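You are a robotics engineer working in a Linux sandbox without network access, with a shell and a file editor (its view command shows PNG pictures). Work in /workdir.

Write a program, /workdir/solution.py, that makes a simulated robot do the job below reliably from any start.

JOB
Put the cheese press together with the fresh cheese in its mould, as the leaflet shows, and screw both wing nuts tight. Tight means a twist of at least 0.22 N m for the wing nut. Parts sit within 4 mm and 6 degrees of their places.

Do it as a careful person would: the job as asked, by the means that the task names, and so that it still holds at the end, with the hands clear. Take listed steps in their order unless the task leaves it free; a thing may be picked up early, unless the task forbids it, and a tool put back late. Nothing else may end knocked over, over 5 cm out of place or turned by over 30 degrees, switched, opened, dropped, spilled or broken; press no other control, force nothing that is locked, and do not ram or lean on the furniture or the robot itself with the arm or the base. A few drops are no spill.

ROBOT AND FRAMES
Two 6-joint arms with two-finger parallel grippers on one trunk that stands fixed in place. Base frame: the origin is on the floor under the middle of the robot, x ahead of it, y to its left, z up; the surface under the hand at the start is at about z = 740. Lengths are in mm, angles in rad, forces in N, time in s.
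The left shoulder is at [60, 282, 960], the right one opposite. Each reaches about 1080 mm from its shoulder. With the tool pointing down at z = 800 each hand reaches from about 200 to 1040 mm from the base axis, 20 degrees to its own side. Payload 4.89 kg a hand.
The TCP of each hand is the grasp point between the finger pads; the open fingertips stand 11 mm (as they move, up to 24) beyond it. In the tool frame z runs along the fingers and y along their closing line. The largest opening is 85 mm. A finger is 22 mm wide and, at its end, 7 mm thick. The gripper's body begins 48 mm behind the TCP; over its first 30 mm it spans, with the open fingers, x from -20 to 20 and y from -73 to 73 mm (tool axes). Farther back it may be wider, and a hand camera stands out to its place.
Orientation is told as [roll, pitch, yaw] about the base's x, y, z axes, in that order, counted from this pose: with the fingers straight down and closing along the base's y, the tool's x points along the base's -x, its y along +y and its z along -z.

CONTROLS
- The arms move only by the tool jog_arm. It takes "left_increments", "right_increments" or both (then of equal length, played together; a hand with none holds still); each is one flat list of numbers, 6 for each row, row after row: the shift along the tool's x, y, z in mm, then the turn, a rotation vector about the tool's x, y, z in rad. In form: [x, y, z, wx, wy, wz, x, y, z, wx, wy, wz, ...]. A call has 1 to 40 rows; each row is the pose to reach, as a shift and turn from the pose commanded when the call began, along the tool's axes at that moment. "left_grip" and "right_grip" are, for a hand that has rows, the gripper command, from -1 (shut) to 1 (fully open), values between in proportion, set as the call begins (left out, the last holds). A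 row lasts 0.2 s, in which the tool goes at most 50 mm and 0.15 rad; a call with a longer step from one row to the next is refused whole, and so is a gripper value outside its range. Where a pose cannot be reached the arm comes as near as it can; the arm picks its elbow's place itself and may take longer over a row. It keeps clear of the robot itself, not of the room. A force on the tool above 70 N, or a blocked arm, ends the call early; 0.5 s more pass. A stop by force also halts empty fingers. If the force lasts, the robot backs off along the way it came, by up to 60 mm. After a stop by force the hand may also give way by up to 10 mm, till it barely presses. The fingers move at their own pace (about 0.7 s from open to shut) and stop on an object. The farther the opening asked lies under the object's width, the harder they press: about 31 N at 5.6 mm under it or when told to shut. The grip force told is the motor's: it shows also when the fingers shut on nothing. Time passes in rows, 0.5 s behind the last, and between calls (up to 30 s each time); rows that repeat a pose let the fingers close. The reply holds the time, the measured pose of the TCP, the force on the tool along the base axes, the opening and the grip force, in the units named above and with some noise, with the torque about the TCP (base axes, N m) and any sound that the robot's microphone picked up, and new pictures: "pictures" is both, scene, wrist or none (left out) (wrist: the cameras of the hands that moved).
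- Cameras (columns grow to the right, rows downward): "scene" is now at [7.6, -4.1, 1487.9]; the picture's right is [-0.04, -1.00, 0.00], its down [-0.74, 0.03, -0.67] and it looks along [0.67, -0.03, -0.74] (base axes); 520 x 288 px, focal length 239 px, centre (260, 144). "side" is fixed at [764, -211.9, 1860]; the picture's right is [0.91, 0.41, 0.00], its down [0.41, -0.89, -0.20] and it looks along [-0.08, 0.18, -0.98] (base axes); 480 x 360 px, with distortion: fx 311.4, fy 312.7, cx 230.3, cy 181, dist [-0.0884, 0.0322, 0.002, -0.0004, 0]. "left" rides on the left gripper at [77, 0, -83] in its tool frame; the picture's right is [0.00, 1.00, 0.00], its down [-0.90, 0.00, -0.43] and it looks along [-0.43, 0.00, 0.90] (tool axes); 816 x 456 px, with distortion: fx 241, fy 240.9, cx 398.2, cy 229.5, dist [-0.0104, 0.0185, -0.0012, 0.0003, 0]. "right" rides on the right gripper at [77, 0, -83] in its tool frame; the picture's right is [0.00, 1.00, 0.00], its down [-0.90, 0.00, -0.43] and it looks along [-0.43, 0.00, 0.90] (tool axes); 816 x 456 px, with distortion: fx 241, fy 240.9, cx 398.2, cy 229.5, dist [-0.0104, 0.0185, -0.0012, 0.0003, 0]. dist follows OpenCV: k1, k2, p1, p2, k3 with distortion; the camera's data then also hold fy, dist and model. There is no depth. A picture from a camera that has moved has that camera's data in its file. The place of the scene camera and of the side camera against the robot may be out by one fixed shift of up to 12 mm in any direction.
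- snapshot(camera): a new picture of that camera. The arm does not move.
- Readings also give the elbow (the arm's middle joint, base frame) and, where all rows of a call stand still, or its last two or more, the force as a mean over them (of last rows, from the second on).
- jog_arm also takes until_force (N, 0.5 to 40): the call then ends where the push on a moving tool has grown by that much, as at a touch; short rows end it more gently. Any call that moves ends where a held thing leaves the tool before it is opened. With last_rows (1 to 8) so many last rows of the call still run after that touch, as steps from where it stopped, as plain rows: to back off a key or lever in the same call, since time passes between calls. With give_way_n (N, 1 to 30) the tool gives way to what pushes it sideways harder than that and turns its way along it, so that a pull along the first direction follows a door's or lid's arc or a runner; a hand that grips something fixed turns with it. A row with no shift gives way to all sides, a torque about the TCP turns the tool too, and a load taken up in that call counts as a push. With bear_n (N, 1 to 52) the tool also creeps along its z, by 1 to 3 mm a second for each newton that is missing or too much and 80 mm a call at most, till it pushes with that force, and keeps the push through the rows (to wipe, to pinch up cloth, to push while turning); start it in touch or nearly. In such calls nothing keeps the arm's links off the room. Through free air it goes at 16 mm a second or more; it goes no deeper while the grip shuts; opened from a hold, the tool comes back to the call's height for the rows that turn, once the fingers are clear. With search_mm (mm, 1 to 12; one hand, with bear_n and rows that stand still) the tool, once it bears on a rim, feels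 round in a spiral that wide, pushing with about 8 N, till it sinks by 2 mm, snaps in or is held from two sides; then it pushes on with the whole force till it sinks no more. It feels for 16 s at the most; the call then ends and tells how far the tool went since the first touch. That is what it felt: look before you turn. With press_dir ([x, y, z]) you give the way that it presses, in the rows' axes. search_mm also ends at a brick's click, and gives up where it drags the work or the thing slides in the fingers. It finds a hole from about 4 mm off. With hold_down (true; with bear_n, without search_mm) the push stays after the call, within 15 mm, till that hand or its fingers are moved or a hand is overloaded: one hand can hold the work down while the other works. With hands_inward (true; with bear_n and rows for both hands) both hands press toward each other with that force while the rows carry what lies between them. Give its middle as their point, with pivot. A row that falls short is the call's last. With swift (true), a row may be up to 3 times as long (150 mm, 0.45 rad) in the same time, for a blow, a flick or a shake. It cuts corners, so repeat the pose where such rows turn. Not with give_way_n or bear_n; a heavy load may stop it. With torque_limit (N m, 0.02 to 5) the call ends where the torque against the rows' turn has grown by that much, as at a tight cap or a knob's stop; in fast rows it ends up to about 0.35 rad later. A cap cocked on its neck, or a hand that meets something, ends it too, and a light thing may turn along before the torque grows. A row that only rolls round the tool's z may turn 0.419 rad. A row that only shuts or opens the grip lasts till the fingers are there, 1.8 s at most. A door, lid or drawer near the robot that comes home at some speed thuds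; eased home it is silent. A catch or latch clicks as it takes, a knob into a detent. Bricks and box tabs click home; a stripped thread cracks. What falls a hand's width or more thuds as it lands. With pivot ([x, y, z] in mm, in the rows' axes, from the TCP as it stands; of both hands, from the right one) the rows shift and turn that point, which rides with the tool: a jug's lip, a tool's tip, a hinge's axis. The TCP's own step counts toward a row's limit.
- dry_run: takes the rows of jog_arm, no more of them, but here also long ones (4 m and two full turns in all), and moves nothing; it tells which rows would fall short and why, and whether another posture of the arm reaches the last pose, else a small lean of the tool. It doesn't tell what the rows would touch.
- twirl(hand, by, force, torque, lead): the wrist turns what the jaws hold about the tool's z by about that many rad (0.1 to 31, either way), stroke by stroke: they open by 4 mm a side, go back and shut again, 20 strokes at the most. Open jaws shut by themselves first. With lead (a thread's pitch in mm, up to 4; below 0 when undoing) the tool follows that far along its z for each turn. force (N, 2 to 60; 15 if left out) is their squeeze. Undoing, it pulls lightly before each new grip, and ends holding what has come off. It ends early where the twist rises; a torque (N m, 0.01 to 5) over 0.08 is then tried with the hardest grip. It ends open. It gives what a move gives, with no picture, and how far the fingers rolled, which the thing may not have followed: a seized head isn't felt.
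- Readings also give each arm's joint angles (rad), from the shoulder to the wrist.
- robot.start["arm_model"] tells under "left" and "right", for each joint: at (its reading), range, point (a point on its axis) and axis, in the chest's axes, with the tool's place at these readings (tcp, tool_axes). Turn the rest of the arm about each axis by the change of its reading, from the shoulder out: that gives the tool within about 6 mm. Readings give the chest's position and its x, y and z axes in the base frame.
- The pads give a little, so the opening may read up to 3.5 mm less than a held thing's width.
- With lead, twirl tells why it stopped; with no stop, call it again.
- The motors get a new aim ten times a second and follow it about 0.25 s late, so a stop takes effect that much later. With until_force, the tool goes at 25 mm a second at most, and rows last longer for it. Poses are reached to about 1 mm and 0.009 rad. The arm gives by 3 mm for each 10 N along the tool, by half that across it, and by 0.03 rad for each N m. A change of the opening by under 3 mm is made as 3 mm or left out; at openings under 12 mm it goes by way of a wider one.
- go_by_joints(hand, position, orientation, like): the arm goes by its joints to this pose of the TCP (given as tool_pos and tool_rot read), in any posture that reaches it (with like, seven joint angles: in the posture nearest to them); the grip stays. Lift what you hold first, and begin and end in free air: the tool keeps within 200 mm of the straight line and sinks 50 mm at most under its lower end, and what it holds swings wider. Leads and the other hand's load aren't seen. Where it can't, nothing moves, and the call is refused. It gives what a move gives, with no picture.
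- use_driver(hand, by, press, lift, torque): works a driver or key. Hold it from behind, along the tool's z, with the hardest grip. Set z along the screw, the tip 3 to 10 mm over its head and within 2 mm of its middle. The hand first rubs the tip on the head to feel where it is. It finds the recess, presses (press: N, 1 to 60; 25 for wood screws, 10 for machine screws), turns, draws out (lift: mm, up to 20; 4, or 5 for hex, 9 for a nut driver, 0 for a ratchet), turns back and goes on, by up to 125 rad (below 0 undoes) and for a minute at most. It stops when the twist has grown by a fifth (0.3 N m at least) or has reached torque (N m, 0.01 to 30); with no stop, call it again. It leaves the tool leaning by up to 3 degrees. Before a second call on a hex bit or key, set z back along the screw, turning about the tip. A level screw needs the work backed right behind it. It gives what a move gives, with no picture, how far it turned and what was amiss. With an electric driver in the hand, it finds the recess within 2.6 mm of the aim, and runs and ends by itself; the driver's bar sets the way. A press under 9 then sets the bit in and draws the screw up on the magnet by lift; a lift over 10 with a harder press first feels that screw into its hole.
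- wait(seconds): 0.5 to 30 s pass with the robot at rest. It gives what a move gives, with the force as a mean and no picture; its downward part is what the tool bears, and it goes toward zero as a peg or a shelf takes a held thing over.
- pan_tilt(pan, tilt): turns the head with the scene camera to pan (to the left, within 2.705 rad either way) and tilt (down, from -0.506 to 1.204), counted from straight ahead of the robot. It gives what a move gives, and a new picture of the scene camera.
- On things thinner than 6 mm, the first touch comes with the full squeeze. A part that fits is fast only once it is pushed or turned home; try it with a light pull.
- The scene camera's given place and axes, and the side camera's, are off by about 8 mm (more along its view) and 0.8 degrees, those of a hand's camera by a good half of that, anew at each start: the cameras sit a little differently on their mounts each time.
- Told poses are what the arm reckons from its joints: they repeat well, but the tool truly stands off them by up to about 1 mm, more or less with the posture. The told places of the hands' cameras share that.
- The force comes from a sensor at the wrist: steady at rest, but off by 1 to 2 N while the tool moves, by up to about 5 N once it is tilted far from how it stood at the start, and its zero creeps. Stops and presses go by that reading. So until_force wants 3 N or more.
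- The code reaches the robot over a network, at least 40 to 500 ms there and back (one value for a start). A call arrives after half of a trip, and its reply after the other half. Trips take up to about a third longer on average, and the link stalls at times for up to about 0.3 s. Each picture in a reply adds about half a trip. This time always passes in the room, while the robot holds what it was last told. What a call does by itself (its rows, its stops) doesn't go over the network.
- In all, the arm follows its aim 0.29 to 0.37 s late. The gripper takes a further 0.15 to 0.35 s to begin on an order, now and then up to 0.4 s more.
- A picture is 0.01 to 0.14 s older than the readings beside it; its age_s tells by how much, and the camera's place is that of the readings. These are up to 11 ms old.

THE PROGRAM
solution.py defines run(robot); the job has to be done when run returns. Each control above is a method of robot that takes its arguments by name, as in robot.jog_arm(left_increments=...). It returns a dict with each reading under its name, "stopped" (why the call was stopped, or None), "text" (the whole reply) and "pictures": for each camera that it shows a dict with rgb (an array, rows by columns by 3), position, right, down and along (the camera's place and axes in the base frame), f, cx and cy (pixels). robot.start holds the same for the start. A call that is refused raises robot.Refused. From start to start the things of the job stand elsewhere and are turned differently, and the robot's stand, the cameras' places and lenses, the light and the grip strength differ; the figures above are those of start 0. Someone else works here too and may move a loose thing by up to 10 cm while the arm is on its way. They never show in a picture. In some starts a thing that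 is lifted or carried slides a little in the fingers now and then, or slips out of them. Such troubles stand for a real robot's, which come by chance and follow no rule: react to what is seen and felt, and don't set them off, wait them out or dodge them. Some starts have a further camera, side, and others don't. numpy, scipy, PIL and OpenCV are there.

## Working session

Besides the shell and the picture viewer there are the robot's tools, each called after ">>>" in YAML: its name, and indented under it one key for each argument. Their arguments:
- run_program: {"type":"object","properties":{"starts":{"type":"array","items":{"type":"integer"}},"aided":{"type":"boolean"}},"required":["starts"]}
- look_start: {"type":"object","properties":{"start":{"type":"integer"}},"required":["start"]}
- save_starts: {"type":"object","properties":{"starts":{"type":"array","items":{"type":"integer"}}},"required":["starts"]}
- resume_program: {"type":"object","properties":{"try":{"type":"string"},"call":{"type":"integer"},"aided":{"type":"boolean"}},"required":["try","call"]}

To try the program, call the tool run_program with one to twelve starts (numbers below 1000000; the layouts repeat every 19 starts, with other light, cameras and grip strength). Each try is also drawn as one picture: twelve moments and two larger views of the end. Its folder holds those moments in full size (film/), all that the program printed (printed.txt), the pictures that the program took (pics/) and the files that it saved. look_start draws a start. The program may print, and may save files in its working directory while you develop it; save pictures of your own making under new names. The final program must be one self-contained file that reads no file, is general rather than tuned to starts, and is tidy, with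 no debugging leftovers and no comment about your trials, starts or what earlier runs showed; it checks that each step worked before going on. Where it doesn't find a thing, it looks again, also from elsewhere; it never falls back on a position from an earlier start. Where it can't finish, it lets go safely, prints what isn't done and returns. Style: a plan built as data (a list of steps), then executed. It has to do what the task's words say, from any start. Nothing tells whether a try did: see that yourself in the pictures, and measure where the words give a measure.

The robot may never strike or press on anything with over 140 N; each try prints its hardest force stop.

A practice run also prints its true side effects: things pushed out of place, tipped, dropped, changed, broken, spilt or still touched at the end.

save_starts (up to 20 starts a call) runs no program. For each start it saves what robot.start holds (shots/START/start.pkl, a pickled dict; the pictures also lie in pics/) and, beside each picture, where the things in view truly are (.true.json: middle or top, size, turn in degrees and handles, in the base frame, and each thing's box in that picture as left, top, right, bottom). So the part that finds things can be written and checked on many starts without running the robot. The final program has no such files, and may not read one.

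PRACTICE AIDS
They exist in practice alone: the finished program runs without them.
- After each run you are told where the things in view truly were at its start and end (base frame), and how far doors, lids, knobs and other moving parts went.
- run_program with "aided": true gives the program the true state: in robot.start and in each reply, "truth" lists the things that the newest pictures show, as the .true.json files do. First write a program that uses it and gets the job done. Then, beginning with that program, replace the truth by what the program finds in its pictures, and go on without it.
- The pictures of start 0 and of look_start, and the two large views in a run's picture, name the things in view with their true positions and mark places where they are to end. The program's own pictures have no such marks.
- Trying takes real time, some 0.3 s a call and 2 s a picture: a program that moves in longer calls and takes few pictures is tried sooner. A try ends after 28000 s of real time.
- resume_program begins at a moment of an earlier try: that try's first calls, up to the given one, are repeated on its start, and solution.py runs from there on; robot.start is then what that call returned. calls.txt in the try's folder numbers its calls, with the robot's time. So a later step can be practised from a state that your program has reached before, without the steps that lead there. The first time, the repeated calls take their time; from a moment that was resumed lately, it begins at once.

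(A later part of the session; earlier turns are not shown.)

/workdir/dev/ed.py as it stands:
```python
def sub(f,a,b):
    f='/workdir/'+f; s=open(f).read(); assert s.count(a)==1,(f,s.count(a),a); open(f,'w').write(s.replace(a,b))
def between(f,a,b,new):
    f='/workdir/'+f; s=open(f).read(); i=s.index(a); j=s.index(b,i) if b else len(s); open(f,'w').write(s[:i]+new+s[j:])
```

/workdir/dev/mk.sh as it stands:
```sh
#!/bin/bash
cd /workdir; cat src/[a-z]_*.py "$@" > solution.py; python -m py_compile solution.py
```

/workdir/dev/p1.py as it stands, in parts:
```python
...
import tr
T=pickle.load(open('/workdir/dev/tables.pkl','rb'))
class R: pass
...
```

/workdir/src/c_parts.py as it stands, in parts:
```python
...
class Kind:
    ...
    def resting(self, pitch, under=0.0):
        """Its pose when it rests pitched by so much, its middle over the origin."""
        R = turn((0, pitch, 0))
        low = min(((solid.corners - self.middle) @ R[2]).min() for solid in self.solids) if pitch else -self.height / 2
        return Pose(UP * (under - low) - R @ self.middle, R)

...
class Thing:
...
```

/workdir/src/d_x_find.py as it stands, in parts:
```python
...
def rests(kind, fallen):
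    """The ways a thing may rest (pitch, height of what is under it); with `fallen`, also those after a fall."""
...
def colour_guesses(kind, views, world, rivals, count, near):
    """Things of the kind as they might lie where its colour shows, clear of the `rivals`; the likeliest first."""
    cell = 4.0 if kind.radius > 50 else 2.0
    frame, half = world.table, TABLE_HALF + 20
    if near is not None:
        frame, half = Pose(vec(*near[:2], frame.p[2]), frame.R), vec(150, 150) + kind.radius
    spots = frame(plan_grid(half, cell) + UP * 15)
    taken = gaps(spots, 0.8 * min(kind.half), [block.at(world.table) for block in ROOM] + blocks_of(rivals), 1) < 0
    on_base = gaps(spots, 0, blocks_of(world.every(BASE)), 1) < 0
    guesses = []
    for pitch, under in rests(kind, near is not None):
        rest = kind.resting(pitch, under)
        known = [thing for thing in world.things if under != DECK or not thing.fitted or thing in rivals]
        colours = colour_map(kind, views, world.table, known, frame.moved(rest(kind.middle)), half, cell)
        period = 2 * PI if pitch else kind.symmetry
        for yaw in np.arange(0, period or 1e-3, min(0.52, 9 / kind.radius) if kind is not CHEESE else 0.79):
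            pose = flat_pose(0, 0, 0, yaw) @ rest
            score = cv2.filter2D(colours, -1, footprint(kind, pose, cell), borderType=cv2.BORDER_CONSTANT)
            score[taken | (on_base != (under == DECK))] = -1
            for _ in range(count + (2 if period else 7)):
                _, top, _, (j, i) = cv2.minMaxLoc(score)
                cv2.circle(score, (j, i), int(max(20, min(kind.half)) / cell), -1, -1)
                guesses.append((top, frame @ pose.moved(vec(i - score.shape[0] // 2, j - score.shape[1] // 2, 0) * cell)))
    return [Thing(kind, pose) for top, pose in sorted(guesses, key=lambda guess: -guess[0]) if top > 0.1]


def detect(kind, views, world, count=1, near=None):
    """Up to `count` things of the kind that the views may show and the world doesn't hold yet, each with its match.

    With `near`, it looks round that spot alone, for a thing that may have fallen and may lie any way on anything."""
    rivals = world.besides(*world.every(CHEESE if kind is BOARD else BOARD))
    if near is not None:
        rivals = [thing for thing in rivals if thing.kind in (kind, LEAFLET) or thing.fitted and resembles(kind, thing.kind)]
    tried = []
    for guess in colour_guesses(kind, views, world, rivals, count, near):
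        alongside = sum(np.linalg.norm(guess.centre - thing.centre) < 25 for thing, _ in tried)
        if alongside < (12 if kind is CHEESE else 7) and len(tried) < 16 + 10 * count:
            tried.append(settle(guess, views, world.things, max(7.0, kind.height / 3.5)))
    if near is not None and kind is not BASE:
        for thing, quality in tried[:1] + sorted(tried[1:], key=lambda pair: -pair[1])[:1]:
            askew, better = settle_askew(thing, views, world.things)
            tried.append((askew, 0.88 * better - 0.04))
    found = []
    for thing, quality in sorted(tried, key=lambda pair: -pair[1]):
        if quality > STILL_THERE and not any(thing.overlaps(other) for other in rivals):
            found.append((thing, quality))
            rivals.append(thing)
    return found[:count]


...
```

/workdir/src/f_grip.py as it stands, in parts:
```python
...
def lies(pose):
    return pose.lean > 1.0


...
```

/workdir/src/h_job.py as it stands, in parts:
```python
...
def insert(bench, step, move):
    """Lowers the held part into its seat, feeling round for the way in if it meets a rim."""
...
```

```bash
cd /workdir && cat src/g_bench.py
```

```text
# ---------------------------------------------------------------- looking round and handling parts

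INVENTORY = ((BASE, 1), (TRAY, 1), (MOULD, 1), (CHEESE, 1), (BAR, 1), (BOARD, 1), (STRAINER, 1), (FOLLOWER, 1),
             (PUSHER, 1), (NUT, 2), (SPACER, 2), (SPRING, 2), (COLLAR, 2))
SURVEY = ((20, 370, 1060, 0, 0.2), (-40, 230, 1060, 90, 0), (-40, 230, 1060, 0, 0), (-40, 230, 1060, -90, 0),
          (-40, 230, 1060, -160, 0), (-60, 200, 1100, -30, 0.45), (60, 20, 1060, 0, 0.2))  # of the left hand, on the table
SEARCH_SPOTS = ((-120, -400), (-120, -200), (-110, 0), (-110, 200), (-110, 400), (110, 20), (110, 210), (110, 400))
HEAVY = 8.0  # no part weighs this much, but the base does


class Bench:
    """Both hands, and what they know of the table."""

    def __init__(self, robot):
        self.robot, self.world = robot, World()
        self.hands = left, right = [Hand(robot, side, self.world) for side in HANDS]
        left.other, right.other = right, left
        self.base_stood = None
        self.lost = []   # things that were not where they should be, and have to be looked for
        self.due = None  # the part in work, as it would lie if it had fallen into its seat

    # looking

    def survey(self):
        """Looks the table over with both hands' cameras and finds all that is on it."""
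        world = self.world
        world.things, world.surveyed, self.lost = [], False, []
        world.table = self.sight_table()
        for hand in self.hands:
            hand.go(vec(*hand.q[:2], max(hand.q[2], 1060), *hand.q[3:]))
        views = []
        for hand in self.hands:
            hand.other.park()
            own = []
            for x, y, z, yaw, tilt in SURVEY:
                places = [world.table((x - pull / 2, (y + pull * np.sign(235 - y)) * hand.outward, 0)) for pull in (0, 40, 80, 120)]
                stances = np.array([(*place[:2], z, rad(yaw) * hand.outward, tilt) for place in places])
                for q in stances[hand.clearance(stances) > 12][:1]:
                    hand.travel(q)
                    own.append(hand.look())
            hand.camera.balance(own, world.table)
            hand.camera.calibrate(own)
            views += own
        world.table = fit_table(views, world.table)
        world.things.append(find_leaflet(views, world.table)[0])
        for kind, count in INVENTORY:
            for thing, quality in (detect(kind, views, world, count) + [(Thing(kind, world.table), 0)] * count)[:count]:
                if kind is BASE:
                    self.base_stood = (thing if quality > SURE else self.hunt(BASE, thing.centre)).pose
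                    world.things += [Thing(part, self.base_stood, fitted=True) for part in (BASE, SHAFTS, ROD_ENDS)]
                    world.surveyed = True
                elif quality > SURE:
                    world.things.append(thing)
                elif kind is not BOARD:
                    self.lost.append(thing)

    def sight_table(self):
        views = [View(picture) for picture in self.robot.start["pictures"].values()]
        for pan in (0.0, 0.5, -0.5, 0.0):
            table = find_table(views)
            if table:
                return table
            views.append(View(self.robot.pan_tilt(pan=pan, tilt=0.8)["pictures"]["scene"]))
        raise Hopeless("the table is not in view")

    def look_round(self, point, count=3):
        """Views of a spot on the table from several sides, by the hand that gets there best."""
        stances = np.array([(*(point + heading(yaw) * ahead)[:2], TABLE_Z + height, yaw, 0) for yaw in np.arange(12) * PI / 6
                            for ahead in (-10, -100) for height in (170, 240, 320)])
        clear = [hand.clearance(stances, FULL_OPENING) > 12 for hand in self.hands]
        hand, usable = max(zip(self.hands, clear), key=lambda pair: pair[1].sum() + 8 * (pair[0].q[2] < 1120))
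        hand.other.park()
        eyes = stances[:, :3] + tool_axes(*stances[:, 3:].T) @ hand.camera.mount.p
        views = []
        while len(views) < count and usable.any():
            apart = np.min([np.linalg.norm(eyes - view.pose.p, axis=1) for view in views] + [np.full(len(eyes), 130.0)], 0)
            merit = apart - 0.5 * np.linalg.norm(eyes - point, axis=1) - 4 * np.abs(wrap(stances[:, 3] - hand.q[3]))
            best = np.where(usable, merit, -np.inf).argmax()
            usable[best] = False
            hand.travel(stances[best], TABLE_Z + 150)
            if hand.opening < FULL_OPENING:
                hand.set_opening(FULL_OPENING)
            views.append(hand.look())
        return views

    def look_for(self, kind, spot):
        """A thing of this kind that lies round the spot and is not known yet, and its match; or None and 0."""
        world, spot = self.world, vec(*spot[:2], TABLE_Z)
        views = self.look_round(spot)
        known = World(world.table, [thing for thing in world.things if not (thing.fitted and kind is BASE)])
        finds = detect(kind, views, known, near=spot) if views else []
        if self.due and self.due.kind is kind and not any(map(self.due.overlaps, world.every(kind))):
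            seated, quality = settle(self.due, views, world.things, 4.0)
            finds.append((seated, 0.8 * quality))
        found, quality = max(finds, key=lambda pair: pair[1], default=(None, 0.0))
        if quality <= STILL_THERE:
            return None, 0.0
        self.check_neighbours(found, views)
        return found, quality

    def check_neighbours(self, found, views):
        """A part that has fallen may have knocked others about."""
        world = self.world
        for thing in [thing for thing in world.things if thing.kind in GRIPS and not thing.fitted]:
            others = World(world.table, [*world.besides(thing), found])
            if np.linalg.norm(thing.centre - found.centre) < 150 and match(thing, views, others.things) is not None:
                fits = [settle(thing, views, others.things, 4.0)]
                if fits[0][1] < SURE:
                    fits = detect(thing.kind, views, others, near=thing.centre)
                thing.pose = next((seen.pose for seen, quality in fits if quality > SURE), thing.pose)

    def hunt(self, kind, near):
        """Looks for a thing round where it was last, and from there on over the whole table."""
        spots = [self.world.table((x, y, 0)) for x, y in SEARCH_SPOTS]
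        finds = []
        for spot in [near, *sorted(spots, key=lambda spot: np.linalg.norm(spot - near))]:
            finds.append(self.look_for(kind, spot))
            if finds[-1][1] > SURE:
                break
        found, _ = max(finds, key=lambda pair: pair[1])
        if not found:
            raise Hopeless(f"the {kind.name} is nowhere to be seen")
        return found

    def find_lost(self):
        world = self.world
        while self.lost:
            thing = self.lost[0]
            if thing.kind is BASE:
                world.surveyed = False
                seen = self.hunt(BASE, thing.centre).pose
                world.place(thing, flat_pose(*seen.p, thing.pose.yaw + wrap(seen.yaw - thing.pose.yaw, PI)))
                world.surveyed = True
            elif thing.fitted:  # it was felt into its seat, so it is there unless it shows up elsewhere
                stray, quality = self.look_for(thing.kind, thing.centre)
                if quality > SURE and np.linalg.norm(stray.centre - thing.centre) > 8:
                    world.things = world.besides(thing) + [stray]
            else:
                world.things.append(self.hunt(thing.kind, thing.centre))
            del self.lost[0]

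    def lose(self, thing, why):
        """Gives up on the present try; the thing then has to be looked for."""
        if not thing.fitted:
            self.world.things = self.world.besides(thing)
        self.lost.append(thing)
        raise Trouble(f"the {thing.kind.name} {why}")

    def beside(self, hand, hover, bearings, count):
        """Up to `count` stances to look from, a little over and to the side of `hover`, with a clear way to it."""
        load = hand.thing and (hand.thing, hand.hold)
        needed = np.minimum(8, hand.clearance(hover, load=load)[0] + np.linspace(13, -1, 8))
        places = [hover + vec(*heading(hover[3] + rad(bearing))[:2] * 65, 22, 0, 0) for bearing in bearings]
        places = [q for q in places if (hand.clearance(np.linspace(q, hover, 8), load=load) > needed).all()]
        return places[:count] or [hover]

    def approach(self, hand, hover, bearings=(0, 60, -60, 100, -100, 180), count=1):
        """Brings the hand to `hover`; returns views from beside it and from there."""
        first, *more = self.beside(hand, hover, bearings, count)
        hand.travel(first)
        views = [hand.look()]
        for way in [(hover, q) for q in more] + [(hover,)]:
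            hand.go(*map(hand.near, way), rest=1, step=24)
            views.append(hand.look())
        return views

    def refit(self, thing, views, reach=5.0, perched=False):
        """Fits a known thing to new views. Returns it as seen, and its match in each view that can show it."""
        others = self.world.besides(thing, *self.world.every(ROD_ENDS))
        if thing.kind is ROD_ENDS:  # they can only put right a small shift of what the base tells
            seen = refine(replace(thing, pose=self.world.the(BASE).pose), views, vec(1, 1, 1, 0, 0, 0), others=others)
        else:
            seen, _ = settle(thing, views, others, reach, perched)
        return seen, [quality for quality in (match(seen, [view], others) for view in views) if quality is not None]

    def locate_press(self, views):
        """Brings the place of the base up to date. Returns whether it was seen."""
        base = self.world.the(BASE)
        for reach in (4.0, 14.0):
            seen, qualities = self.refit(base, views, reach)
            if max(qualities, default=0) > 0.55:
                break
        if max(qualities, default=0) > STILL_THERE:
            self.world.place(base, seen.pose)
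        return max(qualities, default=0) > STILL_THERE

    # handling

    def grip(self, thing, move):
        """Looks at the thing closely and closes the fingers on it."""
        hand, kind, grip = move.hand, thing.kind, move.grip
        hand.other.park()
        top = max(thing.pose(solid.corners)[:, 2].max() for solid in kind.solids)
        rise = top + 30 - tool_pose(move.pick)(UP * fingertip(grip.width))[2]
        hand.set_opening(grip.width + grip.spare)
        views = self.approach(hand, raised(move.pick, rise))
        if thing.fitted:
            self.locate_press(views)
        seen, qualities = self.refit(thing, views, 9.0 if lies(thing.pose) else 5.0, perched=0.05 < thing.pose.lean < 1.45)
        if max(qualities, default=0) < STILL_THERE or qualities[-1] < STILL_THERE / 2 and not thing.fitted:
            self.lose(thing, "is no longer where it was seen")
        self.world.place(thing, seen.pose)
        picks = [hand.near(stance_of(pose @ move.tool)) for pose in alike(kind, thing.pose)]
        pick = min(picks, key=lambda q: abs(q[3] - hand.q[3]))
        if np.abs((pick - hand.near(move.pick)) * (1, 1, 1, 40, 40)).max() > 12:
            raise Trouble(f"the {kind.name} lies otherwise than it seemed")
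        hand.go(raised(pick, rise - 12), rest=1)
        if hand.move(pick, step=5, rest=1, until_force=6):
            self.lose(thing, "is not free to be gripped")
        if not hand.close(grip):
            self.lose(thing, f"was not between the fingers ({hand.width:.0f} mm)")
        if kind not in (BASE, NUT):  # the fingers have squared it up
            thing.pose = tool_pose(pick) @ move.tool.inv

    def take(self, thing, move):
        hand, kind = move.hand, thing.kind
        self.grip(thing, move)
        hold = hand.measured.inv @ thing.pose
        hand.gripped = hand.hold = hold.moved(vec(0, move.tool.inv(kind.middle)[1] - hold(kind.middle)[1], 0))
        hand.thing, hand.grip, self.world.things = thing, move.grip, self.world.besides(thing)
        rise, thing.fitted = kind.height + 15 if thing.fitted else 30, False
        self.lift(hand, raised(hand.q, 12), raised(hand.q, rise))
        if move.grip.gentle:
            hand.look()

    def lift(self, hand, *stances):
        """Raises the held part in stages. If it is stuck in the press, it is put back and let go, not dragged on."""
        start, kind = hand.q, hand.thing.kind
        for q in stances:
            hand.go(q, step=5 if q is stances[0] else 10, rest=2)
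            if hand.read("force")[2] < -HEAVY:
                hand.move(start, step=3, rest=1)
                self.let_go(hand, 20)
                raise Trouble(f"the {kind.name} is stuck")

    def slide(self, thing, move, shift, force):
        """Pushes a thing along on what it stands on."""
        hand = move.hand
        self.grip(thing, move)
        before = hand.measured.p
        hand.move(hand.q + np.r_[shift[:2], 0, 0, 0], step=np.clip(np.linalg.norm(shift) / 8, 0.6, 3), rest=2, until_force=force)
        self.world.place(thing, thing.pose.moved((hand.measured.p - before) * (1, 1, 0)))
        hand.release(move.grip, 45)

    def lower(self, hand, q, entry, touch=True):
        """Feels the held part down to the stance q; it may meet a rim `entry` mm higher. Returns how far it fell short."""
        heights = np.r_[np.arange(entry + 3, entry - 4, -1.2), np.arange(entry - 4, 4, -4.0), np.arange(4, -4, -1.2)]
        heights = np.unique(np.r_[heights, 0])[::-1]
        heights = heights[(heights < hand.q[2] - q[2]) & ((heights >= 0) | touch)]
        if len(heights):
            hand.move(*(raised(q, height) for height in heights), until_force=4)
        return hand.measured.p[2] - q[2]

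    def let_go(self, hand, rise):
        thing = hand.thing
        thing.pose = hand.measured @ hand.hold
        hand.thing = None
        self.world.things.append(thing)
        hand.release(hand.grip, rise)

    def set_down(self, hand, goal, planned):
        """Puts the held part on a free spot of the table."""
        thing = hand.thing
        hand.travel(raised(planned, 30))
        hand.look()
        q = hand.near(stance_for(goal, thing.kind, hand.hold, planned))
        hand.go(raised(q, 10), rest=1, step=10)
        self.lower(hand, q, 7)
        self.let_go(hand, thing.kind.height + 25)
        if not lies(goal):
            thing.pose = flat_pose(*thing.pose.p[:2], goal.p[2], thing.pose.yaw)

    def put_aside(self, hand):
        """Sets down whatever the hand holds, as it holds it, near where it was taken."""
        thing, grip = hand.thing, hand.grip
        for spot in free_spots([hand], thing):
            yaws = np.resize(np.arange(0, 2 * PI - 0.1, PI if thing.kind is BAR else PI / 6), 12)
            goals = [spot @ flat_pose(0, 0, 0, yaw) @ thing.kind.resting(pitch) for pitch in (0, PI / 2, -PI / 2) for yaw in yaws]
            tools = [goal @ hand.hold.inv for goal in goals]
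            stances = np.array([stance_of(tool) for tool in tools])
            merit = merits(hand, stances, grip.width + grip.slack, ()) - 100 * np.abs([tool.R[2, 1] for tool in tools])
            merit[:12] += 20
            if merit.max() > -50:
                return self.set_down(hand, goals[merit.argmax()], stances[merit.argmax()])
        raise Trouble(f"no room to put the {thing.kind.name} down")

    def back_off(self, trouble):
        """Brings the hands, empty, into free air after a step went wrong."""
        if isinstance(trouble, Bumped):
            self.lost += [base for base in self.world.every(BASE) if base not in self.lost]
        for hand in self.hands if self.world.table else ():
            if hand.thing and isinstance(trouble, Dropped):
                self.lost.append(Thing(hand.thing.kind, hand.measured @ hand.hold))
                hand.thing = None
            if not hand.thing and hand.opening < hand.width - 0.5:
                hand.set_opening(hand.width + 12)
            load = hand.thing and (hand.thing, hand.hold)
            ups = np.array([raised(hand.q, rise) for rise in range(0, 200, 15)])
            room = hand.clearance(ups, load=load).clip(max=15) - 5 * (np.arange(len(ups)) < 2)
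            if hand.q[2] < TABLE_Z + 310 and room.argmax() and hand.thing:
                self.lift(hand, ups[1], ups[room.argmax()])
            elif hand.q[2] < TABLE_Z + 310 and room.argmax():
                hand.go(ups[room.argmax()], step=12)
            if hand.thing:
                self.put_aside(hand)

    def stand_clear(self):
        for hand in sorted(self.hands, key=lambda hand: hand.q[2]) if self.world.table else ():
            hand.park()
```

```bash
cd /workdir && cat src/h_job.py
```

```text
# ---------------------------------------------------------------- the steps of the job

STACK = {TRAY: 0.045, STRAINER: 0.06, MOULD: 0.05, CHEESE: 0.17, FOLLOWER: 0.1, PUSHER: 0.09}  # and how far each may seem to lean
HALF_TURN = 3.14
RUN_DOWN = 9  # half turns from where the thread takes a nut to just over the collar
TIGHT = 0.32  # N m, with a margin over the 0.22 that are asked for


@dataclass(frozen=True)
class Step:
    text: str
    action: callable
    kind: Kind = None    # the part,
    guide: Kind = None   # what it is lined up with,
    height: float = 0.0  # and how far over the table its seat is
    entry: float = 0.0   # how far over its seat the part may first touch something
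    rod: float = 0.0     # how far along the base the seat is
    fall: float = 0.0    # how far over its seat the fingers have to let it go

    def seat(self, world):
        guide = world.the(self.guide).pose
        return flat_pose(*guide((self.rod, 0, 0))[:2], world.the(BASE).pose.p[2] + self.height, guide.yaw)

    def goal(self, world):
        return self.seat(world).moved(UP * self.fall)

    def part(self, world):
        """The part that has been put in this seat, if any."""
        seat = world.the(BASE).pose((self.rod, 0, self.height))
        return next((thing for thing in world.every(self.kind) if thing.fitted and np.linalg.norm(thing.pose.p - seat) < 40), None)

    @property
    def hover(self):
        """How far over its goal the part waits while the hand takes aim."""
        return self.entry - self.fall + 24


def draw_near(bench, step):
    """Slides the base a little, if no hand could turn a nut on one of its rods where it stands."""
    world, base = bench.world, bench.world.the(BASE)
    grip, tool = next(ways_to_grip(NUT, False))
    press = [thing for thing in world.things if thing.fitted]
    balls = BASE.balls()

    def workable(pose):
        overs = [np.array([stance_of(nut @ tool) for nut in alike(NUT, Pose(pose((rod, 0, THREAD_TOP))), True)]) for rod in RODS]
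        return all(any(np.isfinite(merits(hand, over, grip.width + grip.spare, press, 7.0, sweep=PI)).any() for hand in bench.hands)
                   for over in overs)

    if workable(base.pose):
        return
    move = best_move(bench.hands, base, base.pose, 7.0)
    for distance, bearing in itertools.product((22, 32, 42), np.arange(24) * PI / 12) if move else ():
        goal = bench.base_stood.moved(distance * heading(bearing))
        shift = goal.p - base.pose.p
        if (gaps(goal(balls[:, :3]), balls[:, 3], world.blocks(press, table=False)).min() > 4
                and move.hand.clearance(move.pick + np.r_[shift[:2], 0, 0, 0], move.grip.width, press, table=False)[0] > 7
                and all(workable(goal.moved(heading(bearing + side) * -6)) for side in (-1, 1)) and workable(goal)):
            bench.slide(base, move, shift, 25)
            bench.locate_press([move.hand.look()])
            if workable(base.pose):
                return
            break
    raise Trouble("a rod is out of reach")


def make_room(bench, thing):
    """Moves away the nearest loose part that may be in the way of the fingers. Returns whether it has."""
    loose = [other for other in bench.world.every(*GRIPS) if other is not thing and not other.fitted]
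    away = {other: gaps(thing.centre, 0, other.blocks(), 120) for other in loose}
    for other in sorted((other for other in loose if away[other] < 120), key=away.get):
        rest, yaws = other.kind.resting(PI / 2 * lies(other.pose)), np.arange(4 if lies(other.pose) else 1) * PI / 2
        spots = (spot for spot in free_spots(bench.hands, other) if np.linalg.norm(spot.p - thing.centre) > 120 + other.kind.radius)
        for spot, yaw in itertools.product(itertools.islice(spots, 4), yaws):
            move = best_move(bench.hands, other, spot @ flat_pose(0, 0, 0, yaw) @ rest, 2.0)
            if move:
                bench.take(other, move)
                bench.set_down(move.hand, move.goal, move.place)
                return True
    return False


def fetch(bench, step, **demands):
    """Gets a part into a hand that can bring it to its seat, by way of free spots where that is needed."""
    world = bench.world
    bench.due = Thing(step.kind, step.seat(world), fitted=step.kind is not NUT)
    for _ in range(6):
        goal = step.goal(world)
        loose = [thing for thing in world.every(step.kind) if not thing.fitted]
        loose.sort(key=lambda thing: (lies(thing.pose), np.linalg.norm(thing.centre - goal.p)))
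        for thing, needed in itertools.product(loose, (7.0, 2.0)):
            move = plan_move(bench.hands, thing, goal, needed, headroom=step.hover + 6, **demands)
            if move:
                bench.take(thing, move)
                if move.goal is goal:
                    return move
                bench.set_down(move.hand, move.goal, move.place)
                break
        else:
            if not any(make_room(bench, thing) for thing in loose):
                break
    raise Trouble(f"neither hand can bring the {step.kind.name} to its place")


def line_up(bench, step, move):
    """Looks at the seat and at the held part, and brings the part just over where it enters. Returns the stance to reach."""
    hand, world = move.hand, bench.world
    views = bench.approach(hand, raised(move.place, step.hover), (80, -80, 40, -40, 0, 130, -130), 2)
    base_seen, guide = bench.locate_press(views), world.the(step.guide)
    seen, qualities = bench.refit(guide, views, 3.0)
    if max(qualities, default=0) < STILL_THERE / 2 and not (base_seen and step.guide is ROD_ENDS):
        bench.lose(guide if base_seen else world.the(BASE), "can't be made out")
    world.place(guide, seen.pose)
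    q = hand.near(stance_for(step.goal(world), step.kind, hand.hold, move.place))
    for height in (8, 4):
        hand.go(raised(q, step.entry - step.fall + height), rest=2, step=10)
    return q


def insert(bench, step, move):
    """Lowers the held part into its seat, feeling round for the way in if it meets a rim."""
    hand, entry = move.hand, step.entry - step.fall
    leeway = np.clip(entry / 3, 4, 8)
    for _ in range(3):
        q = line_up(bench, step, move)
        short = bench.lower(hand, q, entry, touch=not step.fall)
        if short > leeway and step.kind is not CHEESE:
            hand.jog([hand.aim] * 2, bear_n=5, search_mm=3.5, press_dir=[float(v) for v in -hand.aim.R[2]])
            if step.kind is not BAR or hand.look().load.pose.lean < 0.04:  # with one end on a rod it tilts in the fingers
                short = bench.lower(hand, vec(*hand.q[:2], *q[2:]), entry, touch=not step.fall)
        if short < leeway:
            return
        part = tool_pose(hand.q) @ hand.hold
        upright = stance_for(flat_pose(*part.p, part.yaw), step.kind, hand.hold, hand.q)
        bench.lift(hand, raised(upright, 12), vec(*upright[:2], q[2] + entry + 20, *upright[3:]))
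    raise Trouble(f"the {step.kind.name} won't go into its seat")


def confirm(bench, step, hand, thing):
    """Looks whether the part that was let go lies in its seat, and just where."""
    world, hover = bench.world, hand.q
    thing.pose, thing.fitted = flat_pose(*thing.pose.p[:2], step.seat(world).p[2], thing.pose.yaw), True
    hand.set_opening(FULL_OPENING)
    views = [hand.look()]
    for q in bench.beside(hand, hover, (0, 100, -100, 50, -50, 180), 3):
        hand.go(hover, q, rest=1)
        views.append(hand.look())
        bench.locate_press(views)
        seen, qualities = bench.refit(thing, views, 3.0 if step.rod else 7.0, perched=step.kind in STACK and not step.fall)
        if sum(quality > STILL_THERE for quality in qualities) > 1:
            break
    if max(qualities, default=0) < STILL_THERE / 2:
        bench.lose(thing, "is not to be seen in its seat")
    foot = seen.centre - step.kind.middle
    if step.kind in STACK and (foot[2] > step.seat(world).p[2] + 3.5 or seen.pose.lean > STACK[step.kind]):
        thing.pose, thing.fitted = seen.pose, False
        raise Trouble(f"the {step.kind.name} has not gone home")
    thing.pose = flat_pose(*foot, seen.pose.yaw)


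def centre(bench, step):
    """Slides a part of the stack till it stands over the middle of the base."""
    world, thing = bench.world, step.part(bench.world)
    for _ in range(4):
        middle = world.the(BASE).pose.p
        pushed, shift = thing, (middle - thing.pose.p) * (1, 1, 0)
        if np.linalg.norm(shift) < 2.4:
            break
        if step.kind is CHEESE:  # it is out of the fingers' reach, so the mould has to push it
            pushed = world.the(MOULD)
            shift = middle - pushed.pose.p + 1.4 * unit(shift)
        move = best_move(bench.hands, pushed, pushed.pose, 2.0)
        if move:
            bench.slide(pushed, move, shift * (1, 1, 0), 4)
            confirm(bench, step, move.hand, thing)


def fit_part(bench, step):
    if not step.part(bench.world):
        move = fetch(bench, step)
        hand, thing = move.hand, move.hand.thing
        insert(bench, step, move)
        bench.let_go(hand, max(step.hover, step.kind.height - move.grip.level + 25))
        confirm(bench, step, hand, thing)
    if step.kind in STACK:
        centre(bench, step)


def take_new_grip(hand):
    """Lets go of a nut on its rod, turns back by half a turn and grips it again."""
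    grip = GRIPS[NUT]
    hand.set_opening(grip.width + grip.spare)
    hand.roll(-HALF_TURN)
    if not hand.close(grip):
        raise Trouble(f"the wing nut was not between the fingers ({hand.width:.0f} mm)")


def turn_nut(hand, nut, by, pace, limit):
    """Turns the gripped nut on, down its thread. Returns whether the twist stopped it."""
    before = hand.measured
    stopped = hand.roll(by, pace, PITCH * by / (2 * PI), torque_limit=float(limit))
    if stopped and "torque grew" not in stopped:
        raise Trouble(f"the hand was stopped while it turned the wing nut ({stopped})")
    turned = by + wrap(stance_of(before)[3] - stance_of(hand.measured)[3] - by)
    nut.pose = flat_pose(*nut.pose.p - UP * PITCH * turned / (2 * PI), nut.pose.yaw - turned)
    return bool(stopped)


def start_nut(bench, step):
    """Sets a nut on a rod, turns it till the thread holds it, and runs it down to just over the collar."""
    world = bench.world
    if step.part(world):
        return
    move = fetch(bench, step, sweep=PI)
    hand, nut = move.hand, move.hand.thing
    insert(bench, step, move)
    for _ in range(5):
        hand.roll(HALF_TURN, 0.2, bear_n=4)
        low = hand.measured.p[2]
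        if hand.move(raised(hand.q, 6), step=0.8, until_force=3.5) and hand.measured.p[2] < low + 2.5:
            break
        hand.move(vec(*hand.q[:2], low, *hand.q[3:]), step=1.5, until_force=4)
        hand.thing = None
        take_new_grip(hand)
        hand.thing = nut
    else:
        raise Trouble("the thread does not take the wing nut")
    nut.pose, nut.fitted, hand.thing = flat_pose(*step.seat(world).p, (hand.measured @ hand.hold).yaw), True, None
    world.things.append(nut)
    for _ in range(RUN_DOWN):
        take_new_grip(hand)
        if turn_nut(hand, nut, HALF_TURN, 0.25, 0.12):
            break
    hand.release(move.grip, 45)


def twist_home(bench, nut):
    """Turns a nut on slowly, by a few half turns at most. Returns whether it has taken the full twist."""
    move = best_move(bench.hands, nut, nut.pose, 2.0, sweep=PI)
    if not move:
        raise Trouble("neither hand can turn the wing nut")
    hand, last = move.hand, wound(move.hand.side, move.place)[3] - HALF_TURN
    bench.grip(nut, replace(move, pick=vec(*move.pick[:3], last + (move.pick[3] - last) % PI, 0)))
    zero = bench.robot.wait(seconds=0.5)[f"{hand.side}_torque"][2]
    tight, to_go = False, 3 * HALF_TURN
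    while not tight and to_go > 0:
        if hand.q[3] < last + 0.03:
            take_new_grip(hand)
        by = np.clip(hand.q[3] - last, 0.15, 0.75)
        tight = turn_nut(hand, nut, by, 0.02, TIGHT - np.clip(hand.read("torque")[2] - zero, -0.1, 0.2))
        to_go -= by
    hand.release(move.grip, 45)
    return tight


def tighten(bench, step):
    """Turns the nuts by turns, so that the bar stays level, till both are tight and have stayed so."""
    in_a_row = 0
    for nut in bench.world.every(NUT)[::-1] * 8:
        in_a_row = in_a_row + 1 if twist_home(bench, nut) else 0
        if in_a_row == 4:
            return
    raise Hopeless("the wing nuts do not come tight")


PLAN = [
    Step("look the table over", lambda bench, step: bench.survey()),
    Step("see that the base stands within reach", draw_near),
    Step("set the whey tray between the pins of the base", fit_part, TRAY, BASE, DECK, 10),
    Step("set the strainer into the tray", fit_part, STRAINER, TRAY, 35, 16),
    Step("stand the mould in the strainer", fit_part, MOULD, STRAINER, 40, 13),
    Step("put the cheese into the mould", fit_part, CHEESE, MOULD, 40, 64, fall=40),
    Step("lay the follower on the cheese", fit_part, FOLLOWER, MOULD, 82, 22),
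    Step("set the pusher block over the follower's knob", fit_part, PUSHER, FOLLOWER, 92, 24),
    Step("slide the bar down both rods", fit_part, BAR, ROD_ENDS, 138, 99),
    *(Step("slide a spacer onto a rod", fit_part, SPACER, ROD_ENDS, 156, 81, rod, fall=18) for rod in RODS),
    *(Step("slide a spring onto a rod", fit_part, SPRING, ROD_ENDS, 170, 67, rod) for rod in RODS),
    *(Step("slide a collar onto a rod", fit_part, COLLAR, ROD_ENDS, 208, 29, rod) for rod in RODS),
    *(Step("screw a wing nut down a rod", start_nut, NUT, ROD_ENDS, THREAD_TOP, ROD_TOP - THREAD_TOP, rod) for rod in RODS),
    Step("tighten both wing nuts", tighten),
]
LAST_STEP = Step("take the hands clear", lambda bench, step: bench.stand_clear())


def carry_out(bench, step, tries=8):
    """Does a step, and tries again after what went wrong has been put right. Returns whether it is done."""
    print(f"- {step.text}")
    before = PLAN[:PLAN.index(step)] if step in PLAN else []
    trouble = None
    for attempt in range(tries + 1):
        try:
            if trouble:
                bench.back_off(trouble)
            if isinstance(trouble, Hopeless) or attempt == tries:
                break
            bench.find_lost()
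            undone = [earlier for earlier in before if earlier.kind and not earlier.part(bench.world)]
            for due in (*undone, step):
                due.action(bench, due)
            return True
        except (Trouble, bench.robot.Refused) as new:
            print(f"  trouble: {new}")
            trouble = new
    return False


def run(robot):
    bench = Bench(robot)
    to_do = list(PLAN)
    while to_do and carry_out(bench, to_do[0]):
        del to_do[0]
    bench.lost.clear()
    if not carry_out(bench, LAST_STEP):
        to_do.append(LAST_STEP)
    if to_do:
        print("Not done: " + "; ".join(step.text for step in to_do) + ".")
    else:
        print("The press is put together and both wing nuts are tight.")
```

```bash
cd /workdir && python - <<'E'
import sys; sys.path.insert(0,'/workdir/dev')
from ed import *
sub('src/d_x_find.py',"""        alongside = sum(np.linalg.norm(guess.centre - thing.centre) < 25 for thing, _ in tried)
""","""        alongside = sum(np.linalg.norm(guess.centre - thing.centre) < 25 for thing, _ in tried if lies(thing.pose) == lies(guess.pose))
""")
sub('src/d_x_find.py',"""    guesses = []
    for pitch, under in rests(kind, near is not None):
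        rest = kind.resting(pitch, under)
""","""    firsts, others = [], []
    for pitch, under in rests(kind, near is not None):
        rest, guesses = kind.resting(pitch, under), []
""")
sub('src/d_x_find.py',"""    return [Thing(kind, pose) for top, pose in sorted(guesses, key=lambda guess: -guess[0]) if top > 0.1]
""","""        guesses.sort(key=lambda guess: -guess[0])
        firsts, others = firsts + guesses[:1], others + guesses[1:]
    return [Thing(kind, pose) for guesses in (firsts, others) for top, pose in sorted(guesses, key=lambda guess: -guess[0]) if top > 0.1]
""")
sub('src/d_x_find.py','''clear of the `rivals`; the likeliest first."""''','''clear of the `rivals`; the likeliest of each way to rest first."""''')
E
cd dev && OMP_NUM_THREADS=1 timeout 550 python s19.py 2>&1 | cut -c1-260; cat d1.py s8.py | head -60
```

```text
026_start76 [ 585.46 -335.36  761.21] -51.564932280808726 0.8109011334584418
[('wing nut', [51.0, 12.0]), ('spacer', [64.0, 80.0]), ('spacer', [19.0, -113.0]), ('collar', [-67.0, -59.0])]
(array([ 585.46, -335.36,  768.89,    0.67,    0.  ]), array([ 539.96, -315.03,  768.01,    1.57,    0.  ])) 1.9741222858428955
take wing nut [ 633.85 -326.26  763.91   -2.21    0.  ] [ 643.79 -194.89  763.96   -0.      0.  ]
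True 0.535376787185669
026_start97 [ 574.68 -235.55  759.76] -72.30676270316688 0.7197441454185755
[('bar', [-48.0, -9.0]), ('spring', [-15.0, 128.0])]
(array([ 574.68, -235.55,  767.44,    0.31,    0.  ]), array([ 609.8 , -244.37,  767.9 ,    1.57,    0.  ])) 2.974553108215332
take bar [ 524.11 -261.86  768.11   -1.7     0.2 ] [597.29 142.95 768.96  -2.36   0.2 ]
True 0.6269829273223877
[152, 154, 156] [{'name': 'cheese mould', 'centre': [758.0, 363.0, 772.0], 'size': [68.0, 68.0, 64.0], 'yaw': -46.0, 'tilt': 0, 'foot_top_z': [740.0, 804.0]}]
[([758.0, 360.0, 775.0], 1.6), ([756.0, 360.0, 773.0], 0.0), ([758.0, 362.0, 775.0], 1.6), ([758.0, 360.0, 775.0], 1.6), ([758.0, 360.0, 775.0], 1.6), ([758.0, 362.0, 775.0], 1.6), ([756.0, 362.0, 775.0], 1.6), ([758.0, 360.0, 775.0], 1.6), ([758.0, 362.0, 775
[(array([757.11, 362.67, 772.88]), 1.4901161193847656e-08, np.float64(1.099903823138678))]
true 1.1071123450397966
[150, 152, 154] [{'name': 'cheese mould', 'centre': [773.0, 300.0, 772.0], 'size': [68.0, 68.0, 64.0], 'yaw': -14.0, 'tilt': 0, 'foot_top_z': [740.0, 804.0]}]
[([772.0, 302.0, 774.0], 1.6), ([772.0, 300.0, 772.0], 0.0), ([774.0, 302.0, 774.0], 1.6), ([774.0, 300.0, 774.0], 1.6), ([774.0, 302.0, 774.0], 1.6), ([772.0, 302.0, 774.0], 1.6), ([774.0, 300.0, 774.0], 1.6), ([774.0, 300.0, 774.0], 1.6), ([772.0, 302.0, 774
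[(array([773.08, 300.7 , 772.14]), 1.4901161193847656e-08, np.float64(1.1373413445873777))]
true 1.1423141193785156
from L import *
EXTRA=1
ORDER=[(BASE,1),(TRAY,1),(MOULD,1),(CHEESE,1),(BAR,1),(BOARD,1),(STRAINER,1),(FOLLOWER,1),(PUSHER,1),(NUT,2),(SPACER,2),(SPRING,2),(COLLAR,2)]
for n in map(int,sys.argv[1:]):
    st,cams,V=load(n); S=[v for v in V if v.tag=='survey']; t0=time.time()
    W=World(); W.table=fit_table(S,st['table']); lf,q=find_leaflet(S,W.table); W.things.append(lf)
    line=f'{n} table {W.table.p.round(1)} {math.degrees(W.table.yaw):.2f} leaf {W.table.inv(lf.pose.p)[:2].round()} {math.degrees(lf.pose.yaw):.1f} q{q:.2f} t{time.time()-t0:.0f}|'
    T={(t['name'],tuple(t['centre'])):t for v in S for t in v.truth}.values()
    for k,c in ORDER:
        f=detect(k,S,W,c); Q=[match(t,best_views(t,S,W.things),W.things) for t in f]; W.things+=f[:c]; W.things+=[Thing(x,f[0].pose) for x in(SHAFTS,ROD_ENDS) if k is BASE]; line+=f' {k.name[:4]}'
        if len(f)<c: line+=' MISSING'
        for i,t in enumerate(f):
            e=min([np.linalg.norm(t.centre[:2+(k is CHEESE)]-x['centre'][:2+(k is CHEESE)]) for x in T if NAMES[x['name']] is k] or [0])
            line+=f' {Q[i]:.2f}'+('(x)' if i>=c else f'[{e:.0f}!]' if e>3 else '')
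            if k is CHEESE and i==0: line+=f'^{math.degrees(t.pose.lean):.0f}'
    print(line,f'{time.time()-t0:.0f}s',flush=True)
    pickle.dump((W.table.p,W.table.R,[(t.kind.name,t.pose.p,t.pose.R) for t in W.things]),open(f'world{n}.pkl','wb'))
from R import *
for name,ns,k,near in (('023_start46',(302,304,307),SPRING,(674,-238)),('024_start61',(144,146,149),MOULD,(598,-36)),('024_start61',(144,146,149),STRAINER,(700,0)),('024_start58',(475,477,480),NUT,(557,-298)),('024_start63',(348,350,353),BAR,(621,-395))):
    r=Run(name); a=[n for n in r.looks if n<=ns[-1]][-3:]; V=[r.view(n) for n in a]; t0=time.time()
    W=World(V[0].table,[t for t in V[0].things if not (t.kind is k is STRAINER)],True); f=detect(k,V,W,near=vec(*near,740))
    print(name,a,k.name,[(t.centre,round(math.degrees(t.pose.lean)),round(match(t,V,W.things),2)) for t in f],[(t['centre'],t['tilt']) for t in V[-1].truth if NAMES.get(t['name']) is k],f'{time.time()-t0:.1f}s')
```

```bash
cd /workdir/dev && sed -i 's/f=detect(k,S,W,c); Q=\[match(t,best_views(t,S,W.things),W.things) for t in f\];/fq=detect(k,S,W,c); f=[t for t,q in fq]; Q=[q for t,q in fq];/' d1.py && sed -i 's/f=detect(k,V,W,near=vec(\*near,740))/f=[t for t,q in detect(k,V,W,near=vec(*near,740))]/' s8.py && ls world*.pkl | wc -l && ls world*.pkl | tr '\n' ' ' && export OMP_NUM_THREADS=1 && (timeout 500 python d1.py 0 1 2 3 4 5 6 7 8 9 > ../v/d1a.txt 2>&1 & timeout 500 python d1.py 10 11 12 13 14 15 16 17 18 > ../v/d1b.txt 2>&1; timeout 100 python s8.py 2>&1 | cut -c1-250; wait; cat ../v/d1a.txt ../v/d1b.txt | sed 's/table.*|//' | cut -c1-260)
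```

```text
11
world19.pkl world20.pkl world21.pkl world23.pkl world24.pkl world25.pkl world26.pkl world28.pkl world32.pkl world33.pkl world36.pkl 023_start46 [302, 304, 307] spring [(array([ 624.05, -293.91,  748.14]), 90, np.float64(0.45))] [([743.0, -121.0, 929.0], 0), ([624.0, -295.0, 750.0], 90)] 4.2s
024_start61 [144, 146, 149] mould [(array([596.24, -35.16, 781.39]), 17, np.float64(1.1))] [([597.0, -35.0, 781.0], 17)] 8.2s
024_start61 [144, 146, 149] strainer [(array([664.52, -50.79, 749.49]), 0, np.float64(0.62))] [([666.0, -51.0, 749.0], 0)] 4.0s
024_start58 [475, 477, 480] wing nut [(array([ 586.3, -325.9,  749.7]), 93, np.float64(0.79))] [([587.0, -326.0, 750.0], 90), ([510.0, -566.0, 749.0], 90)] 16.9s
024_start63 [348, 350, 353] bar [(array([ 612.22, -405.99,  749.28]), 0, np.float64(0.99))] [([611.0, -406.0, 749.0], 0)] 13.8s
Traceback (most recent call last):
  File "/workdir/dev/d1.py", line 5, in <module>
    st,cams,V=load(n); S=[v for v in V if v.tag=='survey']; t0=time.time()
              ~~~~^^^
  File "/workdir/dev/L.py", line 10, in load
    D=pickle.load(open(SETS[n],'rb')); st=D['start']
                       ~~~~^^^
KeyError: 0
Traceback (most recent call last):
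  File "/workdir/dev/d1.py", line 5, in <module>
    st,cams,V=load(n); S=[v for v in V if v.tag=='survey']; t0=time.time()
              ~~~~^^^
  File "/workdir/dev/L.py", line 10, in load
    D=pickle.load(open(SETS[n],'rb')); st=D['start']
                       ~~~~^^^
KeyError: 10
```

```bash
cd /workdir/dev && export OMP_NUM_THREADS=1 && (timeout 500 python d1.py 19 20 21 23 24 25 > ../v/d1a.txt 2>&1 & timeout 500 python d1.py 26 28 32 33 36 > ../v/d1b.txt 2>&1; wait; cat ../v/d1a.txt ../v/d1b.txt | sed 's/table.*|//' | cut -c1-260); cd .. && dev/mk.sh dev/hook.py
```

```text
19  pres 0.83 whey 1.06 moul 1.06 chee 1.08^17 bar 0.83 boar 0.76 stra 0.93 foll 0.80 push 0.61 wing 0.68 0.68 spac 1.09 1.04 spri 0.76 0.68 coll 0.82 0.81 20s
20  pres 0.92 whey 1.05 moul 1.09 chee 1.11^1 bar 0.99 boar 0.89 stra 1.03 foll 0.77 push 0.65 wing 0.71 0.65 spac 1.02 0.97 spri 0.91 0.71 coll 0.88 0.84 20s
21  pres 0.90 whey 1.11 moul 1.09 chee 1.12^16 bar 0.68 boar 0.87 stra 0.84 foll 0.69 push 0.66 wing 0.72 0.67 spac 1.00 0.98 spri 0.77 0.73 coll 0.90 0.88 19s
23  pres 0.90 whey 1.13 moul 1.03 chee 1.08^0 bar 1.06 boar 0.77 stra 0.96 foll 0.69 push 0.62 wing 0.74 0.56 spac 1.09 1.01 spri 0.79 0.47 coll 0.89 0.54 20s
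24  pres 0.96 whey 1.11 moul 1.13 chee 1.09^3 bar 0.90 boar 0.72 stra 0.91 foll 0.80 push 0.60 wing 0.71 0.70 spac 1.08 1.05 spri 0.65 0.63 coll 0.92 0.91 19s
25  pres 0.89 whey 1.13 moul 0.85 chee 1.09[3!]^1 bar 0.66 boar 0.89 stra 0.90 foll 0.85 push 0.69 wing 0.68 0.67 spac 1.01 0.94 spri 0.65 0.34 coll 0.90 0.86 18s
26  pres 0.87 whey 1.00 moul 1.10 chee 1.11^1 bar 0.75 boar 0.81 stra 0.89 foll 0.60 push 0.63 wing 0.72 0.65 spac 1.04 0.98 spri 0.72 0.53 coll 0.90 0.87 19s
28  pres 0.95 whey 1.09 moul 0.98 chee 1.10[3!]^3 bar 0.97 boar 0.74 stra 0.95 foll 0.72 push 0.66 wing 0.74 0.64 spac 0.99 0.89 spri 0.71 0.59 coll 0.88 0.87 19s
32  pres 0.86 whey 1.12 moul 1.09 chee 1.08^21 bar 0.75 boar 0.86 stra 0.84 foll 0.84 push 0.70 wing 0.75 0.69 spac 1.11 1.10 spri 0.73 0.71 coll 0.92 0.91 19s
33  pres 0.91 whey 1.02 moul 1.10 chee 1.12^2 bar 0.97 boar 0.78 stra 0.89 foll 0.73 push 0.63 wing 0.70 0.65 spac 1.06 0.97 spri 0.78 0.71 coll 0.85 0.50 20s
36  pres 0.87 whey 0.99 moul 1.04 chee 1.07^0 bar 0.74 boar 0.78 stra 0.91 foll 0.69 push 0.77 wing 0.72 0.64 spac 1.04 0.98 spri 0.84 0.70 coll 0.89 0.83 18s
```

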